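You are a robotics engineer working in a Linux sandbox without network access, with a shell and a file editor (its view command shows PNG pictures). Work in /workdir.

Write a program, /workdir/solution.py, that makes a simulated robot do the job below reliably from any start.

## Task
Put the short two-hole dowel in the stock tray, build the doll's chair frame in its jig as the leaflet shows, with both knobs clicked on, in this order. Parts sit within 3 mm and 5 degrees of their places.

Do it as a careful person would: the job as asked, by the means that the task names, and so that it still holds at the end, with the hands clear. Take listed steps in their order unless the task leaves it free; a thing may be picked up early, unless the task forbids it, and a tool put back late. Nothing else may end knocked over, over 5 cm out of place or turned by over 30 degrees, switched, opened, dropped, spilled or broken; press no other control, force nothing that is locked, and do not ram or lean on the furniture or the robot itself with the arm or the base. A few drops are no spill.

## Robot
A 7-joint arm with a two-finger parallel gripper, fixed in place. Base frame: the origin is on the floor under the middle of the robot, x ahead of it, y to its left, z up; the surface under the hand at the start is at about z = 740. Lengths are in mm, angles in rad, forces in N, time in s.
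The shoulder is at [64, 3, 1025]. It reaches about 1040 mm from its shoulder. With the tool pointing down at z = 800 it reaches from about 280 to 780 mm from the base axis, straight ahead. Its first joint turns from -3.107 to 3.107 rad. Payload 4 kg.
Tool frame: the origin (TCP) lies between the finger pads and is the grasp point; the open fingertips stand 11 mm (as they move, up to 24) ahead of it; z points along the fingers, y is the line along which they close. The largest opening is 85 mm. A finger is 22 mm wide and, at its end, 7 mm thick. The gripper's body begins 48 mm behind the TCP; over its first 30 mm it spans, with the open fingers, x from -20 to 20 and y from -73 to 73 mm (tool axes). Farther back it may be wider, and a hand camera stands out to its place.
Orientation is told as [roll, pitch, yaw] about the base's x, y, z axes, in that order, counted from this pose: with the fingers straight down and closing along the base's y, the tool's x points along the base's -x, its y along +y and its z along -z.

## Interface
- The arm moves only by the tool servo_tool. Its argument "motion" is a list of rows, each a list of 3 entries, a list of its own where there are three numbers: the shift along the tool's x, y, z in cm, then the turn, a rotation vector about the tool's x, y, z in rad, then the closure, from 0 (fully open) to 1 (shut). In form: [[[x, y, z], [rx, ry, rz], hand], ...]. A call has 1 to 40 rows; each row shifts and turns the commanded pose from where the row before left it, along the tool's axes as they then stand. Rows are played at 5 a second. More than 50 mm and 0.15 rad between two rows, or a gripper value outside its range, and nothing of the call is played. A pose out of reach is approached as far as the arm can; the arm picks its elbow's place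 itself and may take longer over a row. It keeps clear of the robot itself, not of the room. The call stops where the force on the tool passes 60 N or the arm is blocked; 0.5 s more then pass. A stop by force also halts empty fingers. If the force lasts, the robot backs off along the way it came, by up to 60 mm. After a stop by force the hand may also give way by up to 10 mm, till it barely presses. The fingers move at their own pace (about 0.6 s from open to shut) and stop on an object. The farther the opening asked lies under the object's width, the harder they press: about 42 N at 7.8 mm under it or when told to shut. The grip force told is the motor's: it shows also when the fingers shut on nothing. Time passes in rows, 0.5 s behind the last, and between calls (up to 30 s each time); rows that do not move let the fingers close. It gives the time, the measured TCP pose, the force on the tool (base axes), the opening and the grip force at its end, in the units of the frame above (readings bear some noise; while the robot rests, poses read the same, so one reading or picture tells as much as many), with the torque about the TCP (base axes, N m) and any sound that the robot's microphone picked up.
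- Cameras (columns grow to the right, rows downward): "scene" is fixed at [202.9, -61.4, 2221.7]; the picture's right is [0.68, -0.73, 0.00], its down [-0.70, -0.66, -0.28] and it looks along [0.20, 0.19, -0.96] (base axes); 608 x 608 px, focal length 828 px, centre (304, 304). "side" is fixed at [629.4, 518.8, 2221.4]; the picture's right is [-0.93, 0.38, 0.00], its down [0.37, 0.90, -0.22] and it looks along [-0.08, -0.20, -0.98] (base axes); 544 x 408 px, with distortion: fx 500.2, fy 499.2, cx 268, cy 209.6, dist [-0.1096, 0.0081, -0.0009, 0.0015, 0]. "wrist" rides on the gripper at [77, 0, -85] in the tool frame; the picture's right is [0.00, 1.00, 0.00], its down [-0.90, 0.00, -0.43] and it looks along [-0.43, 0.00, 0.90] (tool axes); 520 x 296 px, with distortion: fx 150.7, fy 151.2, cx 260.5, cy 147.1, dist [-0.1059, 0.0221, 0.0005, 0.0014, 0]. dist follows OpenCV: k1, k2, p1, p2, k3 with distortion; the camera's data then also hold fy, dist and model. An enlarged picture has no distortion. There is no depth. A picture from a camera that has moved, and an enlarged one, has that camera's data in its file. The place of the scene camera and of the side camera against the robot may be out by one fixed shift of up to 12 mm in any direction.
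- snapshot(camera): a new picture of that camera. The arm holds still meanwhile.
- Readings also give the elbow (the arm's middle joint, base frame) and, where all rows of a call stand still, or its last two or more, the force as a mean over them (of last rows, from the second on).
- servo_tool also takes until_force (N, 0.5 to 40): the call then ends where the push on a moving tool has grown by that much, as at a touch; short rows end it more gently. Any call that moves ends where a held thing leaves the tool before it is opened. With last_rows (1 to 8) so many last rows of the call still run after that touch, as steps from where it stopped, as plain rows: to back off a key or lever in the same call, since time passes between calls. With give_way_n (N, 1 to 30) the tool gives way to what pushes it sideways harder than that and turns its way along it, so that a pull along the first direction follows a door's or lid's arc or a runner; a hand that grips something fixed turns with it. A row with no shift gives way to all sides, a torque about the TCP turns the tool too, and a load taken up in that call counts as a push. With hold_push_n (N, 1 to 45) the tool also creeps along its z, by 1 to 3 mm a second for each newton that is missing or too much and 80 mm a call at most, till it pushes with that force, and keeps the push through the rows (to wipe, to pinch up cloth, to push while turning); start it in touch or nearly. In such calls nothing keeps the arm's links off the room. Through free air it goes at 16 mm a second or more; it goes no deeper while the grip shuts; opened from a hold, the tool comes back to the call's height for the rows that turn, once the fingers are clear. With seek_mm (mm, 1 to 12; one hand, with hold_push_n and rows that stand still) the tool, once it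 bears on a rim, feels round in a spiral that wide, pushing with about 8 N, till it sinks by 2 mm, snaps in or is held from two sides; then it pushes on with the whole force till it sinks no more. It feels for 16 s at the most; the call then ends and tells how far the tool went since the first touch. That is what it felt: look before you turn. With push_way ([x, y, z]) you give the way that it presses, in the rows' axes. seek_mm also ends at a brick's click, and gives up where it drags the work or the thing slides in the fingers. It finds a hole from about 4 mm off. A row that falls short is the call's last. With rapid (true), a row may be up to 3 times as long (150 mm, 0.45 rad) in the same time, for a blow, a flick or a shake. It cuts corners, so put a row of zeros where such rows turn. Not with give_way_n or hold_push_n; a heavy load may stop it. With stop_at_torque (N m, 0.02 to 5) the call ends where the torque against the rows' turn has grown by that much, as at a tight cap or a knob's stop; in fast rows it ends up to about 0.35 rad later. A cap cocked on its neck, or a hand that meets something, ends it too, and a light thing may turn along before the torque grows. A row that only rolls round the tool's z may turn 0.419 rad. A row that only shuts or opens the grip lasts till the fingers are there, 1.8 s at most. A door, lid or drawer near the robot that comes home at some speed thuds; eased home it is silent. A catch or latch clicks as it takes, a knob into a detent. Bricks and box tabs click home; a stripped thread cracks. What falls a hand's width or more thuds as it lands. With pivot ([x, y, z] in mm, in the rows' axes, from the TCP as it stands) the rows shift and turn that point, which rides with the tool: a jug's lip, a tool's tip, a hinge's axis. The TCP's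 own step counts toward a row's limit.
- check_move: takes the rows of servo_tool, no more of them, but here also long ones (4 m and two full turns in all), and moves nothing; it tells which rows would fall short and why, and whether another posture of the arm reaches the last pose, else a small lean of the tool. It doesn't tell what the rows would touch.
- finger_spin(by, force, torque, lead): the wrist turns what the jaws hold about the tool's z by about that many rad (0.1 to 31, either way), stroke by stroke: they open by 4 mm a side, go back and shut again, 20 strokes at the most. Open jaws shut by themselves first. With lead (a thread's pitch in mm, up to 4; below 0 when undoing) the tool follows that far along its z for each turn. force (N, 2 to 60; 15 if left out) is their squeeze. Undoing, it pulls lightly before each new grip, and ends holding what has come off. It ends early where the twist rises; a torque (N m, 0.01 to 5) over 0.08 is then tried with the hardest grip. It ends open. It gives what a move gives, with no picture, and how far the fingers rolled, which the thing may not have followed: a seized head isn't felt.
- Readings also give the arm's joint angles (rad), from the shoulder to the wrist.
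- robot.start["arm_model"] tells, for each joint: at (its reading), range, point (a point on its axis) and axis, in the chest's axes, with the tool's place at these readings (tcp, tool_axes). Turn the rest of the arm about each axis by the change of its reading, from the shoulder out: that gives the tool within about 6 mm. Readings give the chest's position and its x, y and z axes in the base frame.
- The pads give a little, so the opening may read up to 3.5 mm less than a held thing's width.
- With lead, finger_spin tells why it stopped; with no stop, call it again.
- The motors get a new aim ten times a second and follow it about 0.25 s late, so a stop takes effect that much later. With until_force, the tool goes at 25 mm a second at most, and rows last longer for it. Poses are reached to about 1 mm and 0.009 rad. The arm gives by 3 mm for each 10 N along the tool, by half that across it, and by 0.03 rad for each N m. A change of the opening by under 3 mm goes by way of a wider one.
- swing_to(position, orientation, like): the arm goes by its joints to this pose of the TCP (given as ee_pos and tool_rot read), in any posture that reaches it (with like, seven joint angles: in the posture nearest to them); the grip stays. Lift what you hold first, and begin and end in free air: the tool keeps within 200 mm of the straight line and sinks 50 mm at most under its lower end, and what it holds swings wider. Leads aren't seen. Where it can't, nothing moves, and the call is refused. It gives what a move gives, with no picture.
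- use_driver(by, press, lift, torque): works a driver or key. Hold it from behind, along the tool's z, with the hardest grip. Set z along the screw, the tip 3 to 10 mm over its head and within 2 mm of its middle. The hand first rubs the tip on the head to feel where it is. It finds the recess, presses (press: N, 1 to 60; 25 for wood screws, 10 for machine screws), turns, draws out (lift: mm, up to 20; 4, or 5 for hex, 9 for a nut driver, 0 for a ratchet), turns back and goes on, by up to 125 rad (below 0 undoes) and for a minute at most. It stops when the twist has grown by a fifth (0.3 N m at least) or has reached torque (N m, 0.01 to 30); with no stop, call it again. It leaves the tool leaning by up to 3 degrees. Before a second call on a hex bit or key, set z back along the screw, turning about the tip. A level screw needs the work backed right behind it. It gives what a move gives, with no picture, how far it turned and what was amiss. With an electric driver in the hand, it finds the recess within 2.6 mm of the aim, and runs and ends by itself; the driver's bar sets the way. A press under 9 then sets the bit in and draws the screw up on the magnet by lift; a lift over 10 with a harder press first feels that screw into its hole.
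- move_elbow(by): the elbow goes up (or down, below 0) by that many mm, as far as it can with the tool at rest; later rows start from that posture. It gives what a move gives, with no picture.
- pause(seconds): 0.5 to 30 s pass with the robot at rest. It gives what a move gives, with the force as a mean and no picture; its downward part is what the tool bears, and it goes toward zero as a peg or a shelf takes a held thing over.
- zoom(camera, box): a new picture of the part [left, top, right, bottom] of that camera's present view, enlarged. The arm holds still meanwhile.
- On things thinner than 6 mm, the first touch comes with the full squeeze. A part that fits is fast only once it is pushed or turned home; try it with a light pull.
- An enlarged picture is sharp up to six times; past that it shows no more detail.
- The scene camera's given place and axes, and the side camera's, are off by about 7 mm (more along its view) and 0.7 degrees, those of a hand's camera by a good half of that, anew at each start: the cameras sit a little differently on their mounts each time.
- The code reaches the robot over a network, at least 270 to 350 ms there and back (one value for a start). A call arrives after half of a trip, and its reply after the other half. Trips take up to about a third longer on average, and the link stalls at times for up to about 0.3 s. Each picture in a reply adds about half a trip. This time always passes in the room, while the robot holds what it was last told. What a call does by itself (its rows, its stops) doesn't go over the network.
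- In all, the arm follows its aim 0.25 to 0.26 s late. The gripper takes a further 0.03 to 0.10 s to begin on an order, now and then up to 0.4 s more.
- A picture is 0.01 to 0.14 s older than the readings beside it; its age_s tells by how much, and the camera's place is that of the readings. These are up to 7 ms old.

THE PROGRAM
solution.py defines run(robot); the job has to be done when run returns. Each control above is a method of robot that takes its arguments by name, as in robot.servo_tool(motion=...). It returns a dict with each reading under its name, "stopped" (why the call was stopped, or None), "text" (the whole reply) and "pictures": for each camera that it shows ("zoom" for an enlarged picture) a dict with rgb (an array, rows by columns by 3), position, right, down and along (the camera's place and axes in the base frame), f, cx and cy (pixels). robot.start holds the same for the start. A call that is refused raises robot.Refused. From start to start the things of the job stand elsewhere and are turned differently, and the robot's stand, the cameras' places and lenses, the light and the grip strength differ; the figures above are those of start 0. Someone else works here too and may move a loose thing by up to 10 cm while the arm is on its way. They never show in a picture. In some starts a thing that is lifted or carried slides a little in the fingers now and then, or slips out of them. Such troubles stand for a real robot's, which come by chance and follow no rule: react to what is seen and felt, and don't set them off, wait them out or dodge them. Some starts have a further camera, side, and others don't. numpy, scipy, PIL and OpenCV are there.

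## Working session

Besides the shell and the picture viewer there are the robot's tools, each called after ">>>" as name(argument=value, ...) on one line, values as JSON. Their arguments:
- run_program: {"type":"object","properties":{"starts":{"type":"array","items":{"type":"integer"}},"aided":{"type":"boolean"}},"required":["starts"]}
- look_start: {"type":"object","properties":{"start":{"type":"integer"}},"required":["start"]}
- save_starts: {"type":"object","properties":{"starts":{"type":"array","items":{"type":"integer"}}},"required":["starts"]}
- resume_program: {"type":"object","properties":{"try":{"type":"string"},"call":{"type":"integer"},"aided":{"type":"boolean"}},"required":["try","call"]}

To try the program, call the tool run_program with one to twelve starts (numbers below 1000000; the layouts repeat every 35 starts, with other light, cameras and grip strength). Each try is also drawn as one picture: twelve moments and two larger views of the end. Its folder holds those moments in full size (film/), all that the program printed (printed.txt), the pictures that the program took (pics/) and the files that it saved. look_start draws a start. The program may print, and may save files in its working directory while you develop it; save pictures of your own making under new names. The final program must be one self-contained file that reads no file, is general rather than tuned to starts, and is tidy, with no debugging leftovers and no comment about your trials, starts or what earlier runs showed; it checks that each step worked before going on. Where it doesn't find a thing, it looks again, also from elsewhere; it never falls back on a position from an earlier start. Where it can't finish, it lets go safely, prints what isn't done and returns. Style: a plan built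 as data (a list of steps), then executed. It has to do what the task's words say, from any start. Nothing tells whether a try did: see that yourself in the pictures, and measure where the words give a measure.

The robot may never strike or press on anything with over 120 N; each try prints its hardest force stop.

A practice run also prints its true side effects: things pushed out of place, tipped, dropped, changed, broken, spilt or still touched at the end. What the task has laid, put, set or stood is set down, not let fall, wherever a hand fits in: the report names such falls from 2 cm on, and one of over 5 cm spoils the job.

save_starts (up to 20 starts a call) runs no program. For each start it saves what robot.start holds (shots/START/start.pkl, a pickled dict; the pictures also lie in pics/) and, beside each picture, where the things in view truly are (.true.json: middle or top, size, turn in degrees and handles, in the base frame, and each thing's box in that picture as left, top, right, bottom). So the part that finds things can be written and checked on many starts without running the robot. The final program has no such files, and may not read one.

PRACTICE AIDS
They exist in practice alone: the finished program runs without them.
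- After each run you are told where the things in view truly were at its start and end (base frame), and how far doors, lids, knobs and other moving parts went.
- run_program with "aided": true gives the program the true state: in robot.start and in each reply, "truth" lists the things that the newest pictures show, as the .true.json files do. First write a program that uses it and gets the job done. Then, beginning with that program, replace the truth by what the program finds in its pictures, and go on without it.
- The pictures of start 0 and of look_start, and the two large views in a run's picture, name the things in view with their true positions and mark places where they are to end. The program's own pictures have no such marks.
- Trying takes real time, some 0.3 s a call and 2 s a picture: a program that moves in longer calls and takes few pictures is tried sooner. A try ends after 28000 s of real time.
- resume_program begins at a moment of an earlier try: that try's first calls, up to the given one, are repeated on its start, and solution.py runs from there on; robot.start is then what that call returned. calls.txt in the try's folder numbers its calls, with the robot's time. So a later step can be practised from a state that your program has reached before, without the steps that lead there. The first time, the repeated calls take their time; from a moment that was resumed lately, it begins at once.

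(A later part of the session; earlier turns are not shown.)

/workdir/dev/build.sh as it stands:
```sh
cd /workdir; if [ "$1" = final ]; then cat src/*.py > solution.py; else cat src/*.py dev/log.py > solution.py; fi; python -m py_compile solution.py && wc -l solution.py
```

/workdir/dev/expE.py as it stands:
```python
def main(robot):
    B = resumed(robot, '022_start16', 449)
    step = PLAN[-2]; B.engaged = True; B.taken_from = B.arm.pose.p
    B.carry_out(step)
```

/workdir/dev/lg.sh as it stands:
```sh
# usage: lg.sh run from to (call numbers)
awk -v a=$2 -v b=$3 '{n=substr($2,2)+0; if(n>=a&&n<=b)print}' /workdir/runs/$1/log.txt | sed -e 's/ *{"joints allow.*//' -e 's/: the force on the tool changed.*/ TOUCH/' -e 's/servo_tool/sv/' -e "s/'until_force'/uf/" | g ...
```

```bash
cd /workdir && sh dev/lg.sh 023_start16 0 22 180; grep -n '^449\|^ *449' runs/022_start16/calls.txt | cut -c1-200; sed -n '447,452p' runs/022_start16/calls.txt | cut -c1-160
```

```text
 0.0 #0 > carry_out click the first knob on
 0.0 #0 > attempt click the first knob on
 0.0 #0 > recover click the first knob on
 0.0 #0 > let_go 34.20625260326551
1192.3 #1 . sv 2 [ 499.6 -234.4 968.5] F [ 0. -0.1 -0.1] w 29.5 0.1 {'heard': 'thud'}
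1194.2 #2 . sv 5 [ 500.2 -234.7 1002.2] F [-0.1 0.1 0.7] w 29.5 0.0 
1194.2 #2 > press_home click the first knob on
1195.8 #3 . sv 2 [ 500.2 -234.7 1002. ] F [0.3 0.2 0.2] w 0.0 30.0 
1195.8 #3 > travel [24]
1197.8 #4 . swing_to 0 [ 500.1 -238.9 1019.7] F [-0.2 0.8 0.7] w 0.0 30.4 
1199.2 #5 . sv 3 [ 500. -238.8 1019.6] F [-0.1 0.1 -0. ] w 0.0 29.6 
1205.0 #6 . sv 25 {uf: 20} [ 500. -239. 969.8] F [ 0.5 -0.1 0.2] w 0.0 29.5 
1206.6 #7 . sv 4 [ 500.4 -237.6 1020.4] F [0.3 0.2 0.4] w 0.0 29.7 
1208.2 #8 . sv 2 [ 500.4 -237.6 1020.2] F [ 0. -0.1 0. ] w 28.7 0.2 
1208.2 #8 > inspect click the first knob on
1208.2 #8 > travel [4]
1218.5 #9 . swing_to 0 [ 399.7 -198.5 991.2] F [ 0.1 -0.5 0.7] w 28.7 0.1 
1219.9 #10 . sv 3 [ 399.8 -198.6 991.1] F [0.1 0.1 0.1] w 28.7 0.0 
1219.9 #10 > measure <knob [ 499.7 -238.3 947.8]>
1219.9 #11 . zoom rec 0
1219.9 #11 < measure Fit([ 499.7 -238.3 947.8] ax[ 0. 0. 100.] sup 0.00 n84) 
1219.9 #11 > travel [8]
1225.2 #12 . swing_to 0 [ 405.3 -152.1 1018.5] F [-0.5 -0.4 -0.5] w 28.7 0.0 
1226.7 #13 . sv 3 [ 405.3 -152.1 1018.4] F [-0.2 0. -0.2] w 28.7 0.1 
1226.7 #13 > measure <knob [ 499.7 -238.3 947.8]>
1226.7 #14 . zoom rec 1
1226.7 #14 < measure Fit([ 499.7 -238.3 947.8] ax[ 0. 0. 100.] sup 0.00 n59) 
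1226.7 #14 > look_for_lost click the first knob on [ 499.7 -238.3 947.8]
1226.7 #14 > search_for knob [ 499.6 -236.4 958.2]
1226.7 #14 > travel [456]
1230.2 #15 . swing_to 0 [ 460.1 -237.8 983.4] F [-0.9 0.6 0.6] w 28.7 0.0 
1231.6 #16 . sv 3 [ 460. -237.9 983.5] F [ 0.2 -0. 0.1] w 28.7 0.1 
1231.6 #17 . zoom rec 2
1231.6 #17 > travel [456]
1238.5 #18 . swing_to 0 [ 426.7 -379.4 991.4] F [ 0.3 -0.1 0.5] w 28.7 0.1 
1240.6 #19 . swing_to 0 [ 423.1 -373.3 931.8] F [ 0.1 0. -0.1] w 28.7 0.0 
1242.0 #20 . sv 3 [ 423.1 -373.2 931.6] F [ 0.1 0.1 -0. ] w 28.7 0.1 
1242.0 #21 . zoom rec 3
1242.0 #21 > travel [456]
1258.2 #22 . swing_to 0 [ 539.5 -101.8 1236. ] F [-0.8 1.1 0.3] w 28.7 0.1 
449:449 1200.3 s servo_tool
447 1195.3 s zoom
448 1197.8 s servo_tool
449 1200.3 s servo_tool
450 1203.6 s servo_tool
451 1205.0 s servo_tool
452 1207.0 s servo_tool
```

View /workdir/runs/023_start16/film.png

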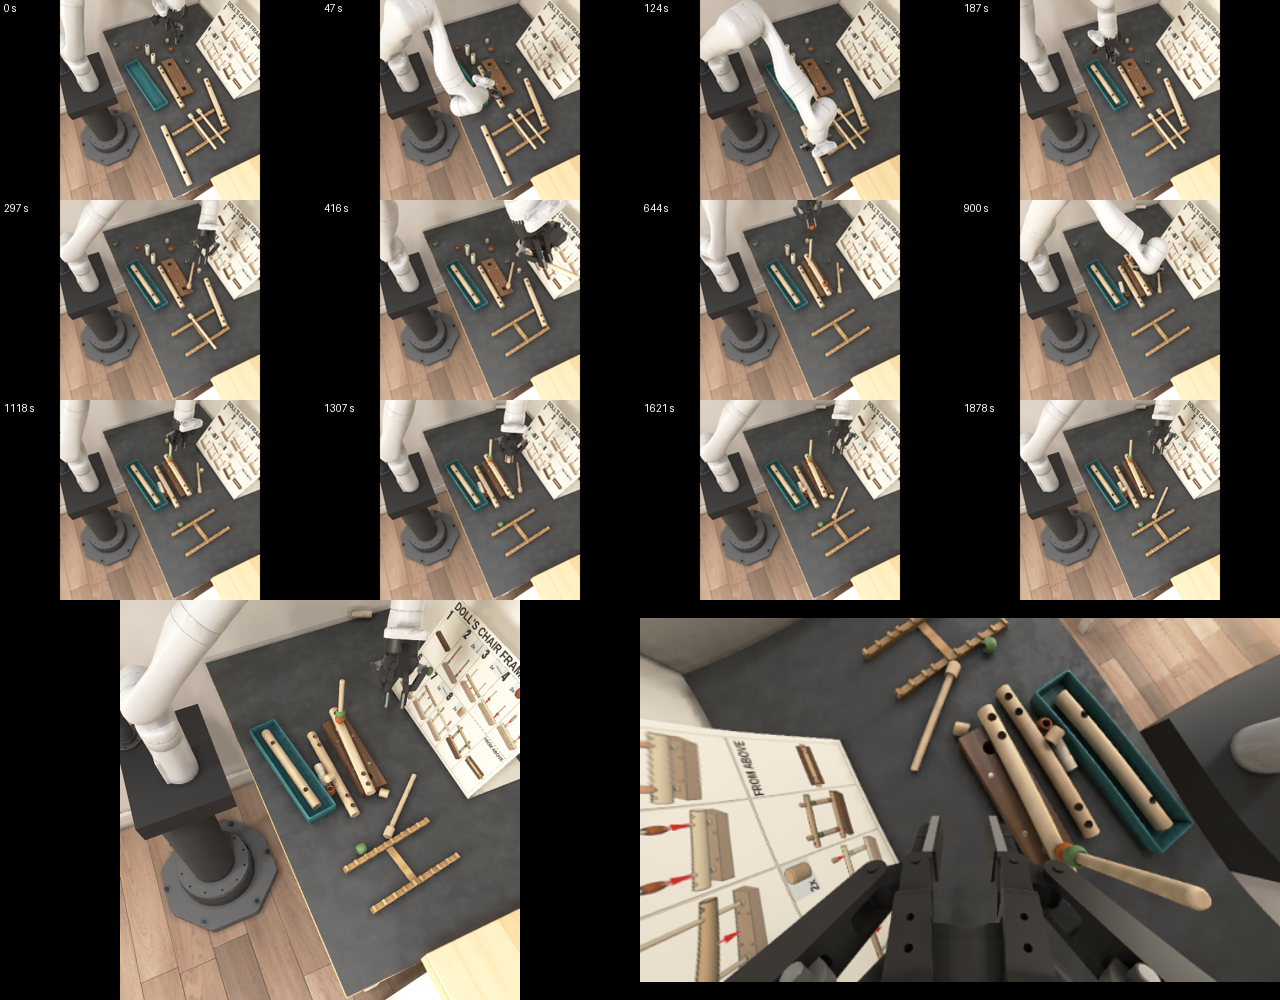

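```bash
cd /workdir && sh dev/lg.sh 022_start29 378 383 150; grep -c thud runs/022_start29/log.txt; sed -i "s/'022_start16', 449/'022_start29', 380/" dev/expE.py; cat src/*.py dev/log.py dev/resume.py dev/expE.py > solution.py; python -m py_compile solution.py
```

```text
 965.4 #378 . zoom rec 94
 965.4 #378 > fit_held [] knob Pose([535. 200.3 977.7] ax[ 0.1 0.2 100. ])
 965.4 #378 < fit_held Fit([533.6 200.5 974.3] ax[ 1.7 -0.1 100. ] sup 0.96 n99) 
 968.2 #379 . sv 5 [555.4 221.9 985.5] F [ 0.2 0.2 -0.3] w 22.1 24.9 
 970.8 #380 . sv 9 {uf: 7} [556.1 222. 972.5] F [-0.2 -0.4 -0.4] w 22.1 25.2 
 970.8 #380 < enter True 
 970.8 #380 > press_home click the first knob on
 974.2 #381 . sv 13 {uf: 7} [556.7 221.7 964.3] F [-1.7 -1.2 5.7] w 22.1 24.6 {'heard': 'snap'}
 974.2 #381 > let_go 40.0
 976.1 #382 . sv 2 [557.1 221.8 964.3] F [-0.1 -0.1 0.2] w 28.9 0.0 
 978.1 #383 . sv 6 [ 555.5 221.4 1001.7] F [ 0.1 -0. 0.1] w 28.9 0.1 
 978.1 #383 > inspect click the first knob on
 978.1 #383 > travel [8]
0
```

>>> resume_program(try="022_start29", call=380, aided=true)

```text
start 29: the program ran to its end; ended at 995 s after 11 calls; force stops 0; side effects: none; picture: runs/024_start29/film.png
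truly, at the start (base frame, mm): short two-hole dowel middle [652.0, -102.0, 763.0], turned -58.0 degrees; stock tray inside top [297.0, 226.0, 745.0], turned -45.0 degrees; knobbed rod middle [702.0, 21.0, 758.0], turned 32.0 degrees; four-hole rail middle [657.0, -3.0, 765.0], turned -59.0 degrees; frame bead middle [355.0, 320.0, 751.0], turned -74.0 degrees; frame bead middle [599.0, 287.0, 751.0], turned -7.0 degrees; corded sleeve middle [352.0, 466.0, 774.0], turned 89.0 degrees; knobbed rod middle [745.0, 48.0, 758.0], turned 32.0 degrees; four-hole rail middle [856.0, 50.0, 753.0], turned 107.0 degrees; frame bead middle [436.0, 241.0, 751.0], turned -161.0 degrees; frame bead middle [254.0, 459.0, 751.0], turned -90.0 degrees; corded sleeve middle [327.0, 381.0, 774.0], turned 175.0 degrees; end knob middle [127.0, 397.0, 752.0], turned -114.0 degrees; end knob middle [331.0, 599.0, 752.0], turned 18.0 degrees; stock tray middle [297.0, 226.0, 755.0], turned -45.0 degrees; long dowel rest middle [698.0, 23.0, 748.0], turned -59.0 degrees
truly, at the end (base frame, mm): short two-hole dowel middle [299.0, 225.0, 758.0], turned -45.0 degrees; stock tray inside top [297.0, 226.0, 745.0], turned -45.0 degrees; knobbed rod middle [433.0, 345.0, 847.0], turned 112.0 degrees; four-hole rail middle [496.0, 283.0, 785.0], turned -45.0 degrees; frame bead middle [433.0, 345.0, 808.0], turned -92.0 degrees; frame bead middle [433.0, 345.0, 898.0], turned -17.0 degrees; corded sleeve middle [558.0, 220.0, 853.0], turned 59.0 degrees; knobbed rod middle [558.0, 221.0, 847.0], turned -61.0 degrees; four-hole rail middle [496.0, 283.0, 922.0], turned 135.0 degrees; frame bead middle [558.0, 221.0, 808.0], turned -161.0 degrees; frame bead middle [558.0, 221.0, 898.0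], turned -150.0 degrees; corded sleeve middle [433.0, 345.0, 853.0], turned 174.0 degrees; end knob middle [127.0, 397.0, 752.0], turned -114.0 degrees; end knob middle [558.0, 221.0, 948.0], turned -55.0 degrees; stock tray middle [297.0, 226.0, 755.0], turned -45.0 degrees; chair frame leaflet middle [682.0, 396.0, 873.0], turned -47.0 degrees
```

```bash
cd /workdir && sh dev/lg.sh 024_start29 0 22 160; sh dev/build.sh
```

```text
 0.0 #0 > carry_out click the first knob on
 0.0 #0 > attempt click the first knob on
 0.0 #0 > recover click the first knob on
 0.0 #0 > let_go 31.28624097034526
 966.8 #1 . sv 2 [556.1 221.4 973.3] F [ 0.1 -0.1 0.1] w 28.7 0.1 
 968.6 #2 . sv 5 [ 554.9 221.7 1005. ] F [ 0.2 -0.2 -0.1] w 28.7 0.0 
 968.6 #2 > press_home click the first knob on
 970.2 #3 . sv 2 [ 555. 220.9 1004.4] F [-0.1 -0.2 -0.2] w 0.0 25.1 
 970.2 #3 > travel [24]
 972.7 #4 . swing_to 0 [ 557.2 220.7 1021. ] F [ 0. 0.2 -0.7] w 0.0 24.9 
 974.1 #5 . sv 3 [ 557.2 220.7 1021.1] F [-0.1 0. 0.1] w 0.0 24.7 
 980.1 #6 . sv 25 {uf: 20} [559. 221.7 983. ] F [-0.3 1. 16.9] w 0.0 20.5 {'heard': 'snap'}
 981.7 #7 . sv 4 [ 556.2 221.1 1020.8] F [-0.3 -0. 0.7] w 0.0 24.9 
 983.4 #8 . sv 2 [ 556.2 221.1 1020.6] F [0. 0. 0.3] w 28.8 0.0 
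 983.4 #8 > inspect click the first knob on
 983.4 #8 > travel [8]
 993.0 #9 . swing_to 0 [456.6 176.5 981. ] F [0. 0.3 0.7] w 28.8 0.0 
 994.4 #10 . sv 3 [456.7 176.6 981.2] F [-0.2 0.2 0.2] w 28.8 0.0 
 994.4 #10 > measure <knob [557.3 220.9 948.1]>
 994.4 #11 . zoom rec 0
 994.4 #11 < measure Fit([556.6 220.1 948.1] ax[ 0. -0. 100.] sup 1.00 n78) 
 994.4 #11 < inspect Pose([556.6 220.1 948.1] ax[ 0. -0. 100.]) 
 994.4 #11 > see_tips click the first knob on Pose([556.6 220.1 948.1] ax[ 0. -0. 100.])
2016 solution.py
```

>>> run_program(starts=[0,2], aided=true)

```text
start 0: the program ran to its end; ended at 1101 s after 438 calls; force stops 0; side effects: none; picture: runs/025_start0/film.png
truly, at the start (base frame, mm): short two-hole dowel middle [610.0, -92.0, 753.0], turned 136.0 degrees; stock tray inside top [266.0, 287.0, 745.0], turned -51.0 degrees; knobbed rod middle [786.0, 121.0, 758.0], turned 49.0 degrees; four-hole rail middle [751.0, 84.0, 765.0], turned -41.0 degrees; frame bead middle [256.0, 552.0, 751.0], turned 80.0 degrees; frame bead middle [224.0, 465.0, 751.0], turned 151.0 degrees; corded sleeve middle [545.0, 516.0, 774.0], turned 150.0 degrees; knobbed rod middle [820.0, 159.0, 758.0], turned 49.0 degrees; four-hole rail middle [898.0, 217.0, 753.0], turned -51.0 degrees; frame bead middle [400.0, 432.0, 751.0], turned -21.0 degrees; frame bead middle [371.0, 389.0, 751.0], turned -126.0 degrees; corded sleeve middle [305.0, 511.0, 774.0], turned -90.0 degrees; end knob middle [335.0, 453.0, 752.0], turned -171.0 degrees; end knob middle [349.0, 655.0, 752.0], turned 67.0 degrees
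truly, at the end (base frame, mm): short two-hole dowel middle [267.0, 287.0, 758.0], turned 129.0 degrees; stock tray inside top [266.0, 287.0, 745.0], turned -51.0 degrees; knobbed rod middle [468.0, 381.0, 847.0], turned 74.0 degrees; four-hole rail middle [530.0, 319.0, 785.0], turned -45.0 degrees; frame bead middle [593.0, 256.0, 808.0], turned 29.0 degrees; frame bead middle [468.0, 381.0, 898.0], turned 91.0 degrees; corded sleeve middle [593.0, 256.0, 853.0], turned 110.0 degrees; knobbed rod middle [593.0, 256.0, 847.0], turned -69.0 degrees; four-hole rail middle [531.0, 318.0, 922.0], turned -45.0 degrees; frame bead middle [468.0, 381.0, 808.0], turned -30.0 degrees; frame bead middle [593.0, 256.0, 898.0], turned -136.0 degrees; corded sleeve middle [468.0, 381.0, 853.0], turned -111.0 degrees; end knob middle [468.0, 380.0, 948.0], turned 159.0 degrees; end knob middle [593.0, 256.0, 948.0], turned -14.0 degrees; stock tray middle [266.0, 287.0, 755.0], turned -51.0 degrees; long dowel rest middle [782.0, 120.0, 748.0], turned -41.0 degrees
thread the upper rail on by its inner holes: the rail had to be moved first
t 1100.5 calls 431 pics 107

start 2: the program ran to its end; ended at 943 s after 406 calls; force stops 0; side effects: none; picture: runs/025_start2/film.png
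truly, at the start (base frame, mm): short two-hole dowel middle [622.0, -15.0, 753.0], turned 130.0 degrees; stock tray inside top [403.0, 262.0, 745.0], turned -45.0 degrees; knobbed rod middle [771.0, 60.0, 758.0], turned 45.0 degrees; four-hole rail middle [733.0, 26.0, 765.0], turned -45.0 degrees; frame bead middle [570.0, 528.0, 751.0], turned -38.0 degrees; frame bead middle [637.0, 456.0, 751.0], turned -116.0 degrees; corded sleeve middle [465.0, 404.0, 774.0], turned -102.0 degrees; knobbed rod middle [807.0, 96.0, 758.0], turned 45.0 degrees; four-hole rail middle [891.0, 173.0, 753.0], turned -38.0 degrees; frame bead middle [292.0, 511.0, 751.0], turned 129.0 degrees; frame bead middle [431.0, 565.0, 751.0], turned 43.0 degrees; corded sleeve middle [333.0, 592.0, 774.0], turned 80.0 degrees; end knob middle [279.0, 658.0, 752.0], turned -175.0 degrees; end knob middle [536.0, 278.0, 752.0], turned 8.0 degrees; stock tray middle [403.0, 262.0, 755.0], turned -45.0 degrees; long dowel rest middle [767.0, 60.0, 748.0], turned -45.0 degrees
truly, at the end (base frame, mm): short two-hole dowel middle [403.0, 262.0, 758.0], turned 135.0 degrees; stock tray inside top [403.0, 262.0, 745.0], turned -45.0 degrees; knobbed rod middle [539.0, 381.0, 847.0], turned 68.0 degrees; four-hole rail middle [601.0, 319.0, 785.0], turned -45.0 degrees; frame bead middle [663.0, 257.0, 808.0], turned -67.0 degrees; frame bead middle [539.0, 381.0, 898.0], turned -86.0 degrees; corded sleeve middle [539.0, 381.0, 853.0], turned -102.0 degrees; knobbed rod middle [663.0, 256.0, 847.0], turned 41.0 degrees; four-hole rail middle [602.0, 319.0, 922.0], turned -45.0 degrees; frame bead middle [538.0, 381.0, 808.0], turned 99.0 degrees; frame bead middle [663.0, 257.0, 898.0],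 turned -7.0 degrees; corded sleeve middle [663.0, 257.0, 853.0], turned 20.0 degrees; end knob middle [663.0, 256.0, 948.0], turned 135.0 degrees; end knob middle [539.0, 381.0, 948.0], turned 9.0 degrees; stock tray middle [403.0, 262.0, 755.0], turned -45.0 degrees; long dowel rest middle [767.0, 60.0, 748.0], turned -45.0 degrees
thread the upper rail on by its inner holes: seen from close by, the rail needs another grip
t 942.9 calls 406 pics 103
```

>>> run_program(starts=[4,7,9,10,11,12,13,14,15,17,18,19], aided=true)

```text
start 4: the program ran to its end; ended at 1073 s after 408 calls; force stops 0; side effects: none; picture: runs/026_start4/film.png
truly, at the start (base frame, mm): short two-hole dowel middle [574.0, -21.0, 765.0], turned -34.0 degrees; stock tray inside top [309.0, 282.0, 745.0], turned -52.0 degrees; knobbed rod middle [636.0, 66.0, 758.0], turned 55.0 degrees; four-hole rail middle [605.0, 25.0, 765.0], turned -34.0 degrees; frame bead middle [381.0, 487.0, 751.0], turned 112.0 degrees; frame bead middle [400.0, 340.0, 751.0], turned -104.0 degrees; corded sleeve middle [134.0, 508.0, 774.0], turned -123.0 degrees; knobbed rod middle [665.0, 108.0, 758.0], turned 55.0 degrees; four-hole rail middle [698.0, 336.0, 753.0], turned -43.0 degrees; frame bead middle [497.0, 478.0, 751.0], turned 162.0 degrees; frame bead middle [414.0, 415.0, 751.0], turned 19.0 degrees; corded sleeve middle [349.0, 547.0, 774.0], turned 87.0 degrees; end knob middle [198.0, 476.0, 752.0], turned -40.0 degrees; end knob middle [310.0, 666.0, 752.0], turned 100.0 degrees; stock tray middle [309.0, 282.0, 755.0], turned -52.0 degrees
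truly, at the end (base frame, mm): short two-hole dowel middle [310.0, 281.0, 758.0], turned -52.0 degrees; stock tray inside top [309.0, 282.0, 745.0], turned -51.0 degrees; knobbed rod middle [468.0, 380.0, 847.0], turned 91.0 degrees; four-hole rail middle [531.0, 318.0, 785.0], turned 135.0 degrees; frame bead middle [593.0, 255.0, 808.0], turned 60.0 degrees; frame bead middle [593.0, 256.0, 898.0], turned -144.0 degrees; corded sleeve middle [469.0, 380.0, 853.0], turned -173.0 degrees; knobbed rod middle [593.0, 256.0, 847.0], turned 67.0 degrees; four-hole rail middle [530.0, 318.0, 922.0], turned -45.0 degrees; frame bead middle [468.0, 380.0, 808.0], turned 172.0 degrees; frame bead middle [468.0, 381.0, 898.0], turned 19.0 degrees; corded sleeve middle [593.0, 255.0, 853.0], turned 36.0 degrees; end knob middle [468.0, 381.0, 948.0], turned -80.0 degrees; end knob middle [593.0, 256.0, 948.0], turned 10.0 degrees; stock tray middle [309.0, 282.0, 755.0], turned -51.0 degrees; long dowel rest middle [632.0, 64.0, 748.0], turned -34.0 degrees
t 1071.8 calls 408 pics 101

start 7: the program ran to its end; ended at 1093 s after 437 calls; force stops 0; side effects: none; picture: runs/026_start7/film.png
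truly, at the start (base frame, mm): short two-hole dowel middle [559.0, 44.0, 765.0], turned -40.0 degrees; stock tray inside top [254.0, 378.0, 745.0], turned 137.0 degrees; knobbed rod middle [630.0, 124.0, 758.0], turned 50.0 degrees; four-hole rail middle [796.0, 286.0, 753.0], turned 127.0 degrees; frame bead middle [480.0, 692.0, 751.0], turned -135.0 degrees; frame bead middle [391.0, 571.0, 751.0], turned -64.0 degrees; corded sleeve middle [357.0, 396.0, 774.0], turned 93.0 degrees; knobbed rod middle [663.0, 163.0, 758.0], turned 50.0 degrees; four-hole rail middle [694.0, 204.0, 765.0], turned -40.0 degrees; frame bead middle [325.0, 626.0, 751.0], turned -99.0 degrees; frame bead middle [442.0, 650.0, 751.0], turned 56.0 degrees; corded sleeve middle [256.0, 552.0, 774.0], turned 65.0 degrees; end knob middle [429.0, 388.0, 752.0], turned -24.0 degrees; end knob middle [561.0, 503.0, 752.0], turned -146.0 degrees; long dowel rest middle [627.0, 124.0, 748.0], turned -40.0 degrees
truly, at the end (base frame, mm): short two-hole dowel middle [254.0, 377.0, 758.0], turned -44.0 degrees; stock tray inside top [254.0, 378.0, 745.0], turned 137.0 degrees; knobbed rod middle [433.0, 487.0, 847.0], turned 97.0 degrees; four-hole rail middle [495.0, 424.0, 922.0], turned 135.0 degrees; frame bead middle [433.0, 487.0, 808.0], turned 156.0 degrees; frame bead middle [433.0, 487.0, 898.0], turned -64.0 degrees; corded sleeve middle [433.0, 487.0, 853.0], turned 63.0 degrees; knobbed rod middle [557.0, 362.0, 847.0], turned 71.0 degrees; four-hole rail middle [495.0, 424.0, 785.0], turned -45.0 degrees; frame bead middle [557.0, 362.0, 808.0], turned -139.0 degrees; frame bead middle [557.0, 363.0, 898.0], turned 6.0 degrees; corded sleeve middle [557.0, 363.0, 853.0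], turned 15.0 degrees; end knob middle [433.0, 487.0, 948.0], turned -3.0 degrees; end knob middle [557.0, 362.0, 948.0], turned -176.0 degrees; stock tray middle [254.0, 378.0, 755.0], turned 137.0 degrees; chair frame leaflet middle [727.0, 582.0, 873.0], turned -46.0 degrees
thread the upper rail on by its inner holes: a move was stopped: stopped in row 9: the held thing left the tool; the commanded pose is now the measured one
thread the upper rail on by its inner holes: seen from close by, the rail needs another grip
t 1092.1 calls 436 pics 112

start 9: the program ran to its end; ended at 1207 s after 488 calls; force stops 0; side effects: none; picture: runs/026_start9/film.png
truly, at the start (base frame, mm): short two-hole dowel middle [554.0, -8.0, 753.0], turned -47.0 degrees; stock tray inside top [350.0, 320.0, 745.0], turned 129.0 degrees; knobbed rod middle [700.0, 131.0, 758.0], turned 45.0 degrees; four-hole rail middle [662.0, 96.0, 765.0], turned -45.0 degrees; frame bead middle [204.0, 452.0, 751.0], turned -52.0 degrees; frame bead middle [437.0, 629.0, 751.0], turned 126.0 degrees; corded sleeve middle [592.0, 394.0, 774.0], turned -120.0 degrees; knobbed rod middle [736.0, 167.0, 758.0], turned 45.0 degrees; four-hole rail middle [770.0, 205.0, 765.0], turned -45.0 degrees; frame bead middle [196.0, 635.0, 751.0], turned -146.0 degrees; frame bead middle [514.0, 605.0, 751.0], turned -167.0 degrees; corded sleeve middle [534.0, 469.0, 774.0], turned 153.0 degrees; end knob middle [259.0, 538.0, 752.0], turned -43.0 degrees; end knob middle [553.0, 571.0, 752.0], turned -44.0 degrees; stock tray middle [350.0, 320.0, 755.0], turned 129.0 degrees
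truly, at the end (base frame, mm): short two-hole dowel middle [352.0, 319.0, 758.0], turned -51.0 degrees; stock tray inside top [350.0, 320.0, 745.0], turned 129.0 degrees; knobbed rod middle [468.0, 451.0, 847.0], turned 90.0 degrees; four-hole rail middle [531.0, 389.0, 922.0], turned -45.0 degrees; frame bead middle [468.0, 451.0, 808.0], turned -61.0 degrees; frame bead middle [593.0, 326.0, 898.0], turned 76.0 degrees; corded sleeve middle [593.0, 327.0, 853.0], turned -130.0 degrees; knobbed rod middle [593.0, 327.0, 847.0], turned 68.0 degrees; four-hole rail middle [530.0, 389.0, 785.0], turned -45.0 degrees; frame bead middle [593.0, 327.0, 808.0], turned 143.0 degrees; frame bead middle [468.0, 451.0, 898.0], turned 163.0 degrees; corded sleeve middle [468.0, 452.0, 853.0], turned 163.0 degrees; end knob middle [593.0, 327.0, 948.0], turned -32.0 degrees; end knob middle [468.0, 451.0, 948.0], turned -55.0 degrees; stock tray middle [350.0, 320.0, 755.0], turned 129.0 degrees; long dowel rest middle [696.0, 131.0, 748.0], turned -45.0 degrees
put the two-hole dowel in the stock tray: no dowel was found
put the two-hole dowel in the stock tray: the dowel was not in its place
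t 1206.0 calls 488 pics 127

start 10: the program ran to its end; ended at 1072 s after 427 calls; force stops 0; side effects: none; picture: runs/026_start10/film.png
truly, at the start (base frame, mm): short two-hole dowel middle [620.0, -53.0, 753.0], turned -51.0 degrees; stock tray inside top [403.0, 262.0, 745.0], turned -45.0 degrees; knobbed rod middle [755.0, 12.0, 758.0], turned 44.0 degrees; four-hole rail middle [716.0, -22.0, 765.0], turned -46.0 degrees; frame bead middle [439.0, 555.0, 751.0], turned 147.0 degrees; frame bead middle [550.0, 261.0, 751.0], turned 29.0 degrees; corded sleeve middle [365.0, 471.0, 774.0], turned -18.0 degrees; knobbed rod middle [791.0, 47.0, 758.0], turned 44.0 degrees; four-hole rail middle [826.0, 85.0, 765.0], turned -46.0 degrees; frame bead middle [617.0, 468.0, 751.0], turned 64.0 degrees; frame bead middle [500.0, 531.0, 751.0], turned 115.0 degrees; corded sleeve middle [259.0, 436.0, 774.0], turned -125.0 degrees; end knob middle [298.0, 513.0, 752.0], turned 152.0 degrees; end knob middle [367.0, 594.0, 752.0], turned -138.0 degrees; stock tray middle [403.0, 262.0, 755.0], turned -45.0 degrees; chair frame leaflet middle [808.0, 525.0, 873.0], turned -44.0 degrees
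truly, at the end (base frame, mm): short two-hole dowel middle [403.0, 262.0, 758.0], turned -45.0 degrees; stock tray inside top [403.0, 262.0, 745.0], turned -45.0 degrees; knobbed rod middle [539.0, 381.0, 847.0], turned 67.0 degrees; four-hole rail middle [601.0, 319.0, 922.0], turned -45.0 degrees; frame bead middle [539.0, 381.0, 808.0], turned 118.0 degrees; frame bead middle [538.0, 381.0, 898.0], turned 12.0 degrees; corded sleeve middle [664.0, 257.0, 853.0], turned -67.0 degrees; knobbed rod middle [664.0, 256.0, 847.0], turned 45.0 degrees; four-hole rail middle [601.0, 318.0, 785.0], turned -45.0 degrees; frame bead middle [663.0, 256.0, 808.0], turned 54.0 degrees; frame bead middle [663.0, 257.0, 898.0], turned 75.0 degrees; corded sleeve middle [539.0, 381.0, 853.0], turned -175.0 degrees; end knob middle [539.0, 381.0, 948.0], turned 102.0 degrees; end knob middle [663.0, 256.0, 948.0], turned 141.0 degrees; stock tray middle [403.0, 262.0, 755.0], turned -45.0 degrees; long dowel rest middle [751.0, 12.0, 748.0], turned -46.0 degrees
thread the second green bead on: the green bead did not come between the fingers
t 1071.4 calls 427 pics 108

start 11: the program ran to its end; ended at 1207 s after 476 calls; force stops 0; side effects: none; picture: runs/026_start11/film.png
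truly, at the start (base frame, mm): short two-hole dowel middle [602.0, -32.0, 753.0], turned 135.0 degrees; stock tray inside top [491.0, 244.0, 745.0], turned 126.0 degrees; knobbed rod middle [781.0, 46.0, 758.0], turned 32.0 degrees; four-hole rail middle [737.0, 21.0, 765.0], turned -58.0 degrees; frame bead middle [238.0, 573.0, 751.0], turned -49.0 degrees; frame bead middle [416.0, 546.0, 751.0], turned 163.0 degrees; corded sleeve middle [260.0, 381.0, 774.0], turned -88.0 degrees; knobbed rod middle [824.0, 73.0, 758.0], turned 32.0 degrees; four-hole rail middle [887.0, 157.0, 753.0], turned -46.0 degrees; frame bead middle [441.0, 473.0, 751.0], turned 85.0 degrees; frame bead middle [303.0, 342.0, 751.0], turned -43.0 degrees; corded sleeve middle [589.0, 472.0, 774.0], turned -133.0 degrees; end knob middle [510.0, 539.0, 752.0], turned -56.0 degrees; end knob middle [364.0, 600.0, 752.0], turned -178.0 degrees; long dowel rest middle [778.0, 47.0, 748.0], turned -58.0 degrees
truly, at the end (base frame, mm): short two-hole dowel middle [492.0, 243.0, 758.0], turned 126.0 degrees; stock tray inside top [491.0, 244.0, 745.0], turned 126.0 degrees; knobbed rod middle [538.0, 381.0, 847.0], turned 83.0 degrees; four-hole rail middle [601.0, 319.0, 785.0], turned -45.0 degrees; frame bead middle [663.0, 256.0, 808.0], turned 170.0 degrees; frame bead middle [663.0, 257.0, 898.0], turned 112.0 degrees; corded sleeve middle [539.0, 381.0, 853.0], turned -147.0 degrees; knobbed rod middle [663.0, 257.0, 847.0], turned 39.0 degrees; four-hole rail middle [601.0, 319.0, 922.0], turned 135.0 degrees; frame bead middle [539.0, 381.0, 808.0], turned 65.0 degrees; frame bead middle [539.0, 381.0, 898.0], turned -32.0 degrees; corded sleeve middle [663.0, 257.0, 853.0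], turned -163.0 degrees; end knob middle [663.0, 257.0, 948.0], turned -107.0 degrees; end knob middle [538.0, 381.0, 948.0], turned 152.0 degrees; stock tray middle [491.0, 244.0, 755.0], turned 126.0 degrees; long dowel rest middle [777.0, 47.0, 748.0], turned -58.0 degrees
thread the upper rail on by its inner holes: the rail did not come between the fingers
thread the upper rail on by its inner holes: the rail had to be moved first
t 1206.8 calls 471 pics 117

start 12: the program ran to its end; ended at 1051 s after 417 calls; force stops 0; side effects: none; picture: runs/026_start12/film.png
truly, at the start (base frame, mm): short two-hole dowel middle [491.0, 67.0, 753.0], turned -45.0 degrees; stock tray inside top [332.0, 332.0, 745.0], turned -45.0 degrees; knobbed rod middle [697.0, 97.0, 758.0], turned 53.0 degrees; four-hole rail middle [664.0, 58.0, 765.0], turned -37.0 degrees; frame bead middle [221.0, 662.0, 751.0], turned 150.0 degrees; frame bead middle [304.0, 737.0, 751.0], turned 129.0 degrees; corded sleeve middle [421.0, 510.0, 774.0], turned 134.0 degrees; knobbed rod middle [728.0, 137.0, 758.0], turned 53.0 degrees; four-hole rail middle [845.0, 185.0, 753.0], turned -62.0 degrees; frame bead middle [369.0, 430.0, 751.0], turned -83.0 degrees; frame bead middle [471.0, 322.0, 751.0], turned -43.0 degrees; corded sleeve middle [339.0, 611.0, 774.0], turned -137.0 degrees; end knob middle [555.0, 538.0, 752.0], turned 34.0 degrees; end knob middle [350.0, 532.0, 752.0], turned -2.0 degrees; stock tray middle [332.0, 332.0, 755.0], turned -45.0 degrees
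truly, at the end (base frame, mm): short two-hole dowel middle [332.0, 333.0, 758.0], turned -45.0 degrees; stock tray inside top [332.0, 332.0, 745.0], turned -45.0 degrees; knobbed rod middle [468.0, 451.0, 847.0], turned 90.0 degrees; four-hole rail middle [531.0, 389.0, 785.0], turned 135.0 degrees; frame bead middle [593.0, 327.0, 808.0], turned 80.0 degrees; frame bead middle [593.0, 327.0, 898.0], turned 118.0 degrees; corded sleeve middle [468.0, 452.0, 853.0], turned 145.0 degrees; knobbed rod middle [593.0, 327.0, 847.0], turned 64.0 degrees; four-hole rail middle [531.0, 389.0, 922.0], turned -45.0 degrees; frame bead middle [468.0, 451.0, 808.0], turned -42.0 degrees; frame bead middle [468.0, 452.0, 898.0], turned -83.0 degrees; corded sleeve middle [593.0, 326.0, 853.0], turned -178.0 degrees; end knob middle [593.0, 327.0, 948.0], turned -16.0 degrees; end knob middle [468.0, 451.0, 948.0], turned -52.0 degrees; stock tray middle [332.0, 332.0, 755.0], turned -45.0 degrees; long dowel rest middle [694.0, 97.0, 748.0], turned -37.0 degrees
t 1050.0 calls 416 pics 104

start 13: the program ran to its end; ended at 1101 s after 409 calls; force stops 0; side effects: none; picture: runs/026_start13/film.png
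truly, at the start (base frame, mm): short two-hole dowel middle [273.0, -465.0, 753.0], turned -101.0 degrees; stock tray inside top [323.0, -37.0, 745.0], turned 95.0 degrees; knobbed rod middle [437.0, -403.0, 758.0], turned 0.0 degrees; four-hole rail middle [386.0, -400.0, 765.0], turned -90.0 degrees; frame bead middle [318.0, 212.0, 751.0], turned 42.0 degrees; frame bead middle [425.0, -112.0, 751.0], turned -20.0 degrees; corded sleeve middle [579.0, 148.0, 774.0], turned 29.0 degrees; knobbed rod middle [488.0, -403.0, 758.0], turned 0.0 degrees; four-hole rail middle [610.0, -460.0, 753.0], turned 102.0 degrees; frame bead middle [573.0, -29.0, 751.0], turned 85.0 degrees; frame bead middle [427.0, 154.0, 751.0], turned -163.0 degrees; corded sleeve middle [513.0, 329.0, 774.0], turned -154.0 degrees; end knob middle [369.0, 281.0, 752.0], turned 133.0 degrees; end knob middle [662.0, 145.0, 752.0], turned -36.0 degrees; long dowel rest middle [435.0, -400.0, 748.0], turned -90.0 degrees; stock tray middle [323.0, -37.0, 755.0], turned 95.0 degrees
truly, at the end (base frame, mm): short two-hole dowel middle [319.0, -40.0, 758.0], turned -85.0 degrees; stock tray inside top [323.0, -37.0, 745.0], turned 95.0 degrees; knobbed rod middle [500.0, -12.0, 847.0], turned 63.0 degrees; four-hole rail middle [500.0, -100.0, 785.0], turned -90.0 degrees; frame bead middle [500.0, -188.0, 808.0], turned -78.0 degrees; frame bead middle [500.0, -12.0, 898.0], turned 10.0 degrees; corded sleeve middle [500.0, -189.0, 853.0], turned -21.0 degrees; knobbed rod middle [500.0, -188.0, 847.0], turned 63.0 degrees; four-hole rail middle [500.0, -100.0, 922.0], turned 90.0 degrees; frame bead middle [500.0, -12.0, 808.0], turned 124.0 degrees; frame bead middle [500.0, -188.0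, 898.0], turned 116.0 degrees; corded sleeve middle [499.0, -12.0, 853.0], turned -174.0 degrees; end knob middle [500.0, -188.0, 948.0], turned 53.0 degrees; end knob middle [500.0, -12.0, 948.0], turned -86.0 degrees; stock tray middle [323.0, -37.0, 755.0], turned 95.0 degrees; long dowel rest middle [434.0, -400.0, 748.0], turned -90.0 degrees
t 1100.5 calls 409 pics 104

start 14: the program ran to its end; ended at 1288 s after 470 calls; force stops 0; side effects: none; picture: runs/026_start14/film.png
truly, at the start (base frame, mm): short two-hole dowel middle [292.0, -384.0, 765.0], turned -87.0 degrees; stock tray inside top [320.0, 0.0, 745.0], turned -90.0 degrees; knobbed rod middle [399.0, -381.0, 758.0], turned 3.0 degrees; four-hole rail middle [348.0, -381.0, 765.0], turned -87.0 degrees; frame bead middle [587.0, -133.0, 751.0], turned 17.0 degrees; frame bead middle [423.0, 155.0, 751.0], turned 118.0 degrees; corded sleeve middle [419.0, -171.0, 774.0], turned -73.0 degrees; knobbed rod middle [450.0, -378.0, 758.0], turned 3.0 degrees; four-hole rail middle [501.0, -373.0, 765.0], turned -87.0 degrees; frame bead middle [492.0, 129.0, 751.0], turned 38.0 degrees; frame bead middle [428.0, -20.0, 751.0], turned -173.0 degrees; corded sleeve middle [544.0, 228.0, 774.0], turned -108.0 degrees; end knob middle [414.0, -72.0, 752.0], turned -172.0 degrees; end knob middle [659.0, 160.0, 752.0], turned 178.0 degrees; stock tray middle [320.0, 0.0, 755.0], turned -90.0 degrees
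truly, at the end (base frame, mm): short two-hole dowel middle [320.0, -2.0, 758.0], turned -90.0 degrees; stock tray inside top [320.0, 0.0, 745.0], turned -90.0 degrees; knobbed rod middle [500.0, -12.0, 847.0], turned -68.0 degrees; four-hole rail middle [500.0, -100.0, 922.0], turned -90.0 degrees; frame bead middle [500.0, -188.0, 808.0], turned 17.0 degrees; frame bead middle [499.0, -188.0, 898.0], turned 27.0 degrees; corded sleeve middle [499.0, -189.0, 853.0], turned -84.0 degrees; knobbed rod middle [500.0, -188.0, 847.0], turned 56.0 degrees; four-hole rail middle [500.0, -100.0, 785.0], turned -90.0 degrees; frame bead middle [500.0, -12.0, 808.0], turned 8.0 degrees; frame bead middle [500.0, -13.0, 898.0], turned 176.0 degrees; corded sleeve middle [501.0, -12.0, 853.0], turned -132.0 degrees; end knob middle [500.0, -12.0, 948.0], turned -179.0 degrees; end knob middle [500.0, -188.0, 948.0], turned 108.0 degrees; stock tray middle [320.0, 0.0, 755.0], turned -90.0 degrees; long dowel rest middle [397.0, -378.0, 748.0], turned -87.0 degrees
thread the first sleeve on: a swing was stopped: the held thing left the tool; the commanded pose is now the measured one
thread the second sleeve on: a swing was stopped: the held thing left the tool; the commanded pose is now the measured one
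t 1287.2 calls 467 pics 113

start 15: the program ran to its end; ended at 1077 s after 429 calls; force stops 0; side effects: none; picture: runs/026_start15/film.png
truly, at the start (base frame, mm): short two-hole dowel middle [573.0, -26.0, 765.0], turned -54.0 degrees; stock tray inside top [284.0, 341.0, 745.0], turned -35.0 degrees; knobbed rod middle [661.0, 35.0, 758.0], turned 36.0 degrees; four-hole rail middle [618.0, 7.0, 765.0], turned -54.0 degrees; frame bead middle [279.0, 616.0, 751.0], turned -36.0 degrees; frame bead middle [156.0, 623.0, 751.0], turned -67.0 degrees; corded sleeve middle [538.0, 418.0, 774.0], turned -6.0 degrees; knobbed rod middle [703.0, 65.0, 758.0], turned 36.0 degrees; four-hole rail middle [742.0, 97.0, 765.0], turned -54.0 degrees; frame bead middle [305.0, 540.0, 751.0], turned -129.0 degrees; frame bead middle [384.0, 503.0, 751.0], turned -121.0 degrees; corded sleeve middle [463.0, 539.0, 774.0], turned 52.0 degrees; end knob middle [561.0, 353.0, 752.0], turned 78.0 degrees; end knob middle [383.0, 625.0, 752.0], turned -17.0 degrees; long dowel rest middle [658.0, 35.0, 748.0], turned -54.0 degrees
truly, at the end (base frame, mm): short two-hole dowel middle [285.0, 343.0, 758.0], turned -35.0 degrees; stock tray inside top [284.0, 341.0, 745.0], turned -35.0 degrees; knobbed rod middle [433.0, 416.0, 847.0], turned 98.0 degrees; four-hole rail middle [495.0, 354.0, 922.0], turned -45.0 degrees; frame bead middle [557.0, 292.0, 808.0], turned -86.0 degrees; frame bead middle [557.0, 292.0, 898.0], turned -126.0 degrees; corded sleeve middle [432.0, 416.0, 853.0], turned -16.0 degrees; knobbed rod middle [557.0, 292.0, 847.0], turned 97.0 degrees; four-hole rail middle [495.0, 354.0, 785.0], turned -45.0 degrees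; frame bead middle [433.0, 416.0, 808.0], turned -159.0 degrees; frame bead middle [433.0, 416.0, 898.0], turned -121.0 degrees; corded sleeve middle [557.0, 291.0, 853.0], turned 22.0 degrees; end knob middle [433.0, 416.0, 948.0], turned 168.0 degrees; end knob middle [557.0, 292.0, 948.0], turned -87.0 degrees; stock tray middle [284.0, 341.0, 755.0], turned -35.0 degrees; long dowel rest middle [658.0, 35.0, 748.0], turned -54.0 degrees
click the second knob on: the knob cannot be gripped where it lies
t 1076.0 calls 428 pics 106

start 17: the program ran to its end; ended at 1043 s after 406 calls; force stops 0; side effects: none; picture: runs/026_start17/film.png
truly, at the start (base frame, mm): short two-hole dowel middle [564.0, 8.0, 765.0], turned -66.0 degrees; stock tray inside top [332.0, 262.0, 745.0], turned -45.0 degrees; knobbed rod middle [663.0, 49.0, 758.0], turned 23.0 degrees; four-hole rail middle [615.0, 31.0, 765.0], turned -66.0 degrees; frame bead middle [376.0, 523.0, 751.0], turned 51.0 degrees; frame bead middle [120.0, 512.0, 751.0], turned 107.0 degrees; corded sleeve middle [402.0, 465.0, 774.0], turned -82.0 degrees; knobbed rod middle [710.0, 69.0, 758.0], turned 23.0 degrees; four-hole rail middle [755.0, 92.0, 765.0], turned -66.0 degrees; frame bead middle [360.0, 577.0, 751.0], turned -156.0 degrees; frame bead middle [420.0, 294.0, 751.0], turned 138.0 degrees; corded sleeve middle [555.0, 446.0, 774.0], turned -48.0 degrees; end knob middle [452.0, 550.0, 752.0], turned -116.0 degrees; end knob middle [161.0, 594.0, 752.0], turned -179.0 degrees; long dowel rest middle [660.0, 50.0, 748.0], turned -66.0 degrees; stock tray middle [332.0, 262.0, 755.0], turned -45.0 degrees
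truly, at the end (base frame, mm): short two-hole dowel middle [334.0, 261.0, 758.0], turned -45.0 degrees; stock tray inside top [332.0, 262.0, 745.0], turned -45.0 degrees; knobbed rod middle [468.0, 381.0, 847.0], turned 90.0 degrees; four-hole rail middle [530.0, 319.0, 922.0], turned -45.0 degrees; frame bead middle [592.0, 257.0, 808.0], turned 10.0 degrees; frame bead middle [592.0, 256.0, 898.0], turned 27.0 degrees; corded sleeve middle [592.0, 257.0, 853.0], turned -92.0 degrees; knobbed rod middle [592.0, 257.0, 847.0], turned 67.0 degrees; four-hole rail middle [530.0, 319.0, 785.0], turned -45.0 degrees; frame bead middle [468.0, 381.0, 808.0], turned 164.0 degrees; frame bead middle [468.0, 381.0, 898.0], turned -172.0 degrees; corded sleeve middle [467.0, 381.0, 853.0], turned -48.0 degrees; end knob middle [592.0, 257.0, 948.0], turned -177.0 degrees; end knob middle [468.0, 381.0, 948.0], turned 121.0 degrees; stock tray middle [332.0, 262.0, 755.0], turned -45.0 degrees; long dowel rest middle [659.0, 50.0, 748.0], turned -66.0 degrees
t 1042.5 calls 405 pics 101

start 18: the program ran to its end; ended at 1562 s after 531 calls; force stops 0; side effects: none; picture: runs/026_start18/film.png
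truly, at the start (base frame, mm): short two-hole dowel middle [291.0, -432.0, 753.0], turned -91.0 degrees; stock tray inside top [320.0, 0.0, 745.0], turned -90.0 degrees; knobbed rod middle [442.0, -379.0, 758.0], turned -8.0 degrees; four-hole rail middle [392.0, -369.0, 765.0], turned -98.0 degrees; frame bead middle [606.0, -98.0, 751.0], turned 45.0 degrees; frame bead middle [500.0, 340.0, 751.0], turned -97.0 degrees; corded sleeve middle [623.0, -201.0, 774.0], turned -178.0 degrees; knobbed rod middle [493.0, -386.0, 758.0], turned -8.0 degrees; four-hole rail middle [544.0, -390.0, 765.0], turned -98.0 degrees; frame bead middle [567.0, 179.0, 751.0], turned 50.0 degrees; frame bead middle [395.0, -183.0, 751.0], turned -15.0 degrees; corded sleeve middle [335.0, 330.0, 774.0], turned 57.0 degrees; end knob middle [458.0, 112.0, 752.0], turned -17.0 degrees; end knob middle [600.0, 228.0, 752.0], turned 87.0 degrees; stock tray middle [320.0, 0.0, 755.0], turned -90.0 degrees
truly, at the end (base frame, mm): short two-hole dowel middle [318.0, -2.0, 758.0], turned -90.0 degrees; stock tray inside top [320.0, 0.0, 745.0], turned -90.0 degrees; knobbed rod middle [500.0, -13.0, 847.0], turned 67.0 degrees; four-hole rail middle [500.0, -101.0, 922.0], turned -90.0 degrees; frame bead middle [500.0, -189.0, 808.0], turned 35.0 degrees; frame bead middle [500.0, -188.0, 898.0], turned -138.0 degrees; corded sleeve middle [501.0, -189.0, 853.0], turned 162.0 degrees; knobbed rod middle [500.0, -189.0, 847.0], turned 45.0 degrees; four-hole rail middle [500.0, -100.0, 785.0], turned -90.0 degrees; frame bead middle [500.0, -12.0, 808.0], turned 21.0 degrees; frame bead middle [500.0, -13.0, 898.0], turned 25.0 degrees; corded sleeve middle [500.0, -12.0, 853.0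], turned 8.0 degrees; end knob middle [450.0, -15.0, 751.0], turned 24.0 degrees; end knob middle [500.0, -189.0, 948.0], turned 57.0 degrees; stock tray middle [320.0, 0.0, 755.0], turned -90.0 degrees; chair frame leaflet middle [789.0, -22.0, 873.0], turned -97.0 degrees
click the second knob on: no click was heard
click the second knob on: the knob was not in its place
click the second knob on: the knob cannot be gripped where it lies
click the second knob on: the knob cannot be gripped where it lies
click the second knob on: the knob cannot be gripped where it lies
click the second knob on: the knob cannot be gripped where it lies
click the second knob on: the knob cannot be gripped where it lies
click the second knob on: the knob cannot be gripped where it lies
click the second knob on: the knob cannot be gripped where it lies
click the second knob on: the knob cannot be gripped where it lies
click the second knob on: the knob cannot be gripped where it lies
Stopped: all attempts to click the second knob on failed. Not done: click the second knob on.
t 1561.5 calls 531 pics 136

start 19: the program ran to its end; ended at 1289 s after 445 calls; force stops 0; side effects: none; picture: runs/026_start19/film.png
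truly, at the start (base frame, mm): short two-hole dowel middle [481.0, -104.0, 765.0], turned -92.0 degrees; stock tray inside top [370.0, 300.0, 745.0], turned -90.0 degrees; knobbed rod middle [588.0, -111.0, 758.0], turned -3.0 degrees; four-hole rail middle [537.0, -106.0, 765.0], turned -92.0 degrees; frame bead middle [631.0, 160.0, 751.0], turned 151.0 degrees; frame bead middle [557.0, 624.0, 751.0], turned -105.0 degrees; corded sleeve middle [631.0, 213.0, 774.0], turned 121.0 degrees; knobbed rod middle [639.0, -113.0, 758.0], turned -3.0 degrees; four-hole rail middle [772.0, -163.0, 753.0], turned 48.0 degrees; frame bead middle [465.0, 204.0, 751.0], turned 29.0 degrees; frame bead middle [641.0, 416.0, 751.0], turned 128.0 degrees; corded sleeve middle [455.0, 430.0, 774.0], turned -158.0 degrees; end knob middle [482.0, 514.0, 752.0], turned 53.0 degrees; end knob middle [477.0, 351.0, 752.0], turned -99.0 degrees; stock tray middle [370.0, 300.0, 755.0], turned -90.0 degrees
truly, at the end (base frame, mm): short two-hole dowel middle [371.0, 299.0, 758.0], turned -90.0 degrees; stock tray inside top [370.0, 300.0, 745.0], turned -90.0 degrees; knobbed rod middle [550.0, 288.0, 847.0], turned -29.0 degrees; four-hole rail middle [550.0, 200.0, 785.0], turned 90.0 degrees; frame bead middle [550.0, 112.0, 808.0], turned 142.0 degrees; frame bead middle [557.0, 624.0, 751.0], turned -105.0 degrees; corded sleeve middle [631.0, 213.0, 774.0], turned 121.0 degrees; knobbed rod middle [550.0, 112.0, 847.0], turned -45.0 degrees; four-hole rail middle [772.0, -163.0, 753.0], turned 48.0 degrees; frame bead middle [465.0, 204.0, 751.0], turned 29.0 degrees; frame bead middle [641.0, 416.0, 751.0], turned 128.0 degrees; corded sleeve middle [455.0, 430.0,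 774.0], turned -158.0 degrees; end knob middle [482.0, 514.0, 752.0], turned 53.0 degrees; end knob middle [477.0, 351.0, 752.0], turned -99.0 degrees; stock tray middle [370.0, 300.0, 755.0], turned -90.0 degrees; chair frame leaflet middle [795.0, 229.0, 873.0], turned -87.0 degrees
thread the second orange bead on: the orange bead did not come between the fingers
thread the second orange bead on: the orange bead did not come between the fingers
thread the second orange bead on: the orange bead did not come between the fingers
thread the second orange bead on: the orange bead did not come between the fingers
thread the second orange bead on: the orange bead did not come between the fingers
thread the second orange bead on: the orange bead did not come between the fingers
thread the second orange bead on: the orange bead did not come between the fingers
thread the second orange bead on: the orange bead did not come between the fingers
thread the second orange bead on: the orange bead did not come between the fingers
thread the second orange bead on: the orange bead did not come between the fingers
Stopped: all attempts to thread the second orange bead on failed. Not done: thread the second orange bead on; thread the first sleeve on; thread the second sleeve on; thread the first green bead on; thread the second green bead on; thread the upper rail on by its inner holes; click the first knob on; click the second knob on.
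t 1288.1 calls 443 pics 121
```

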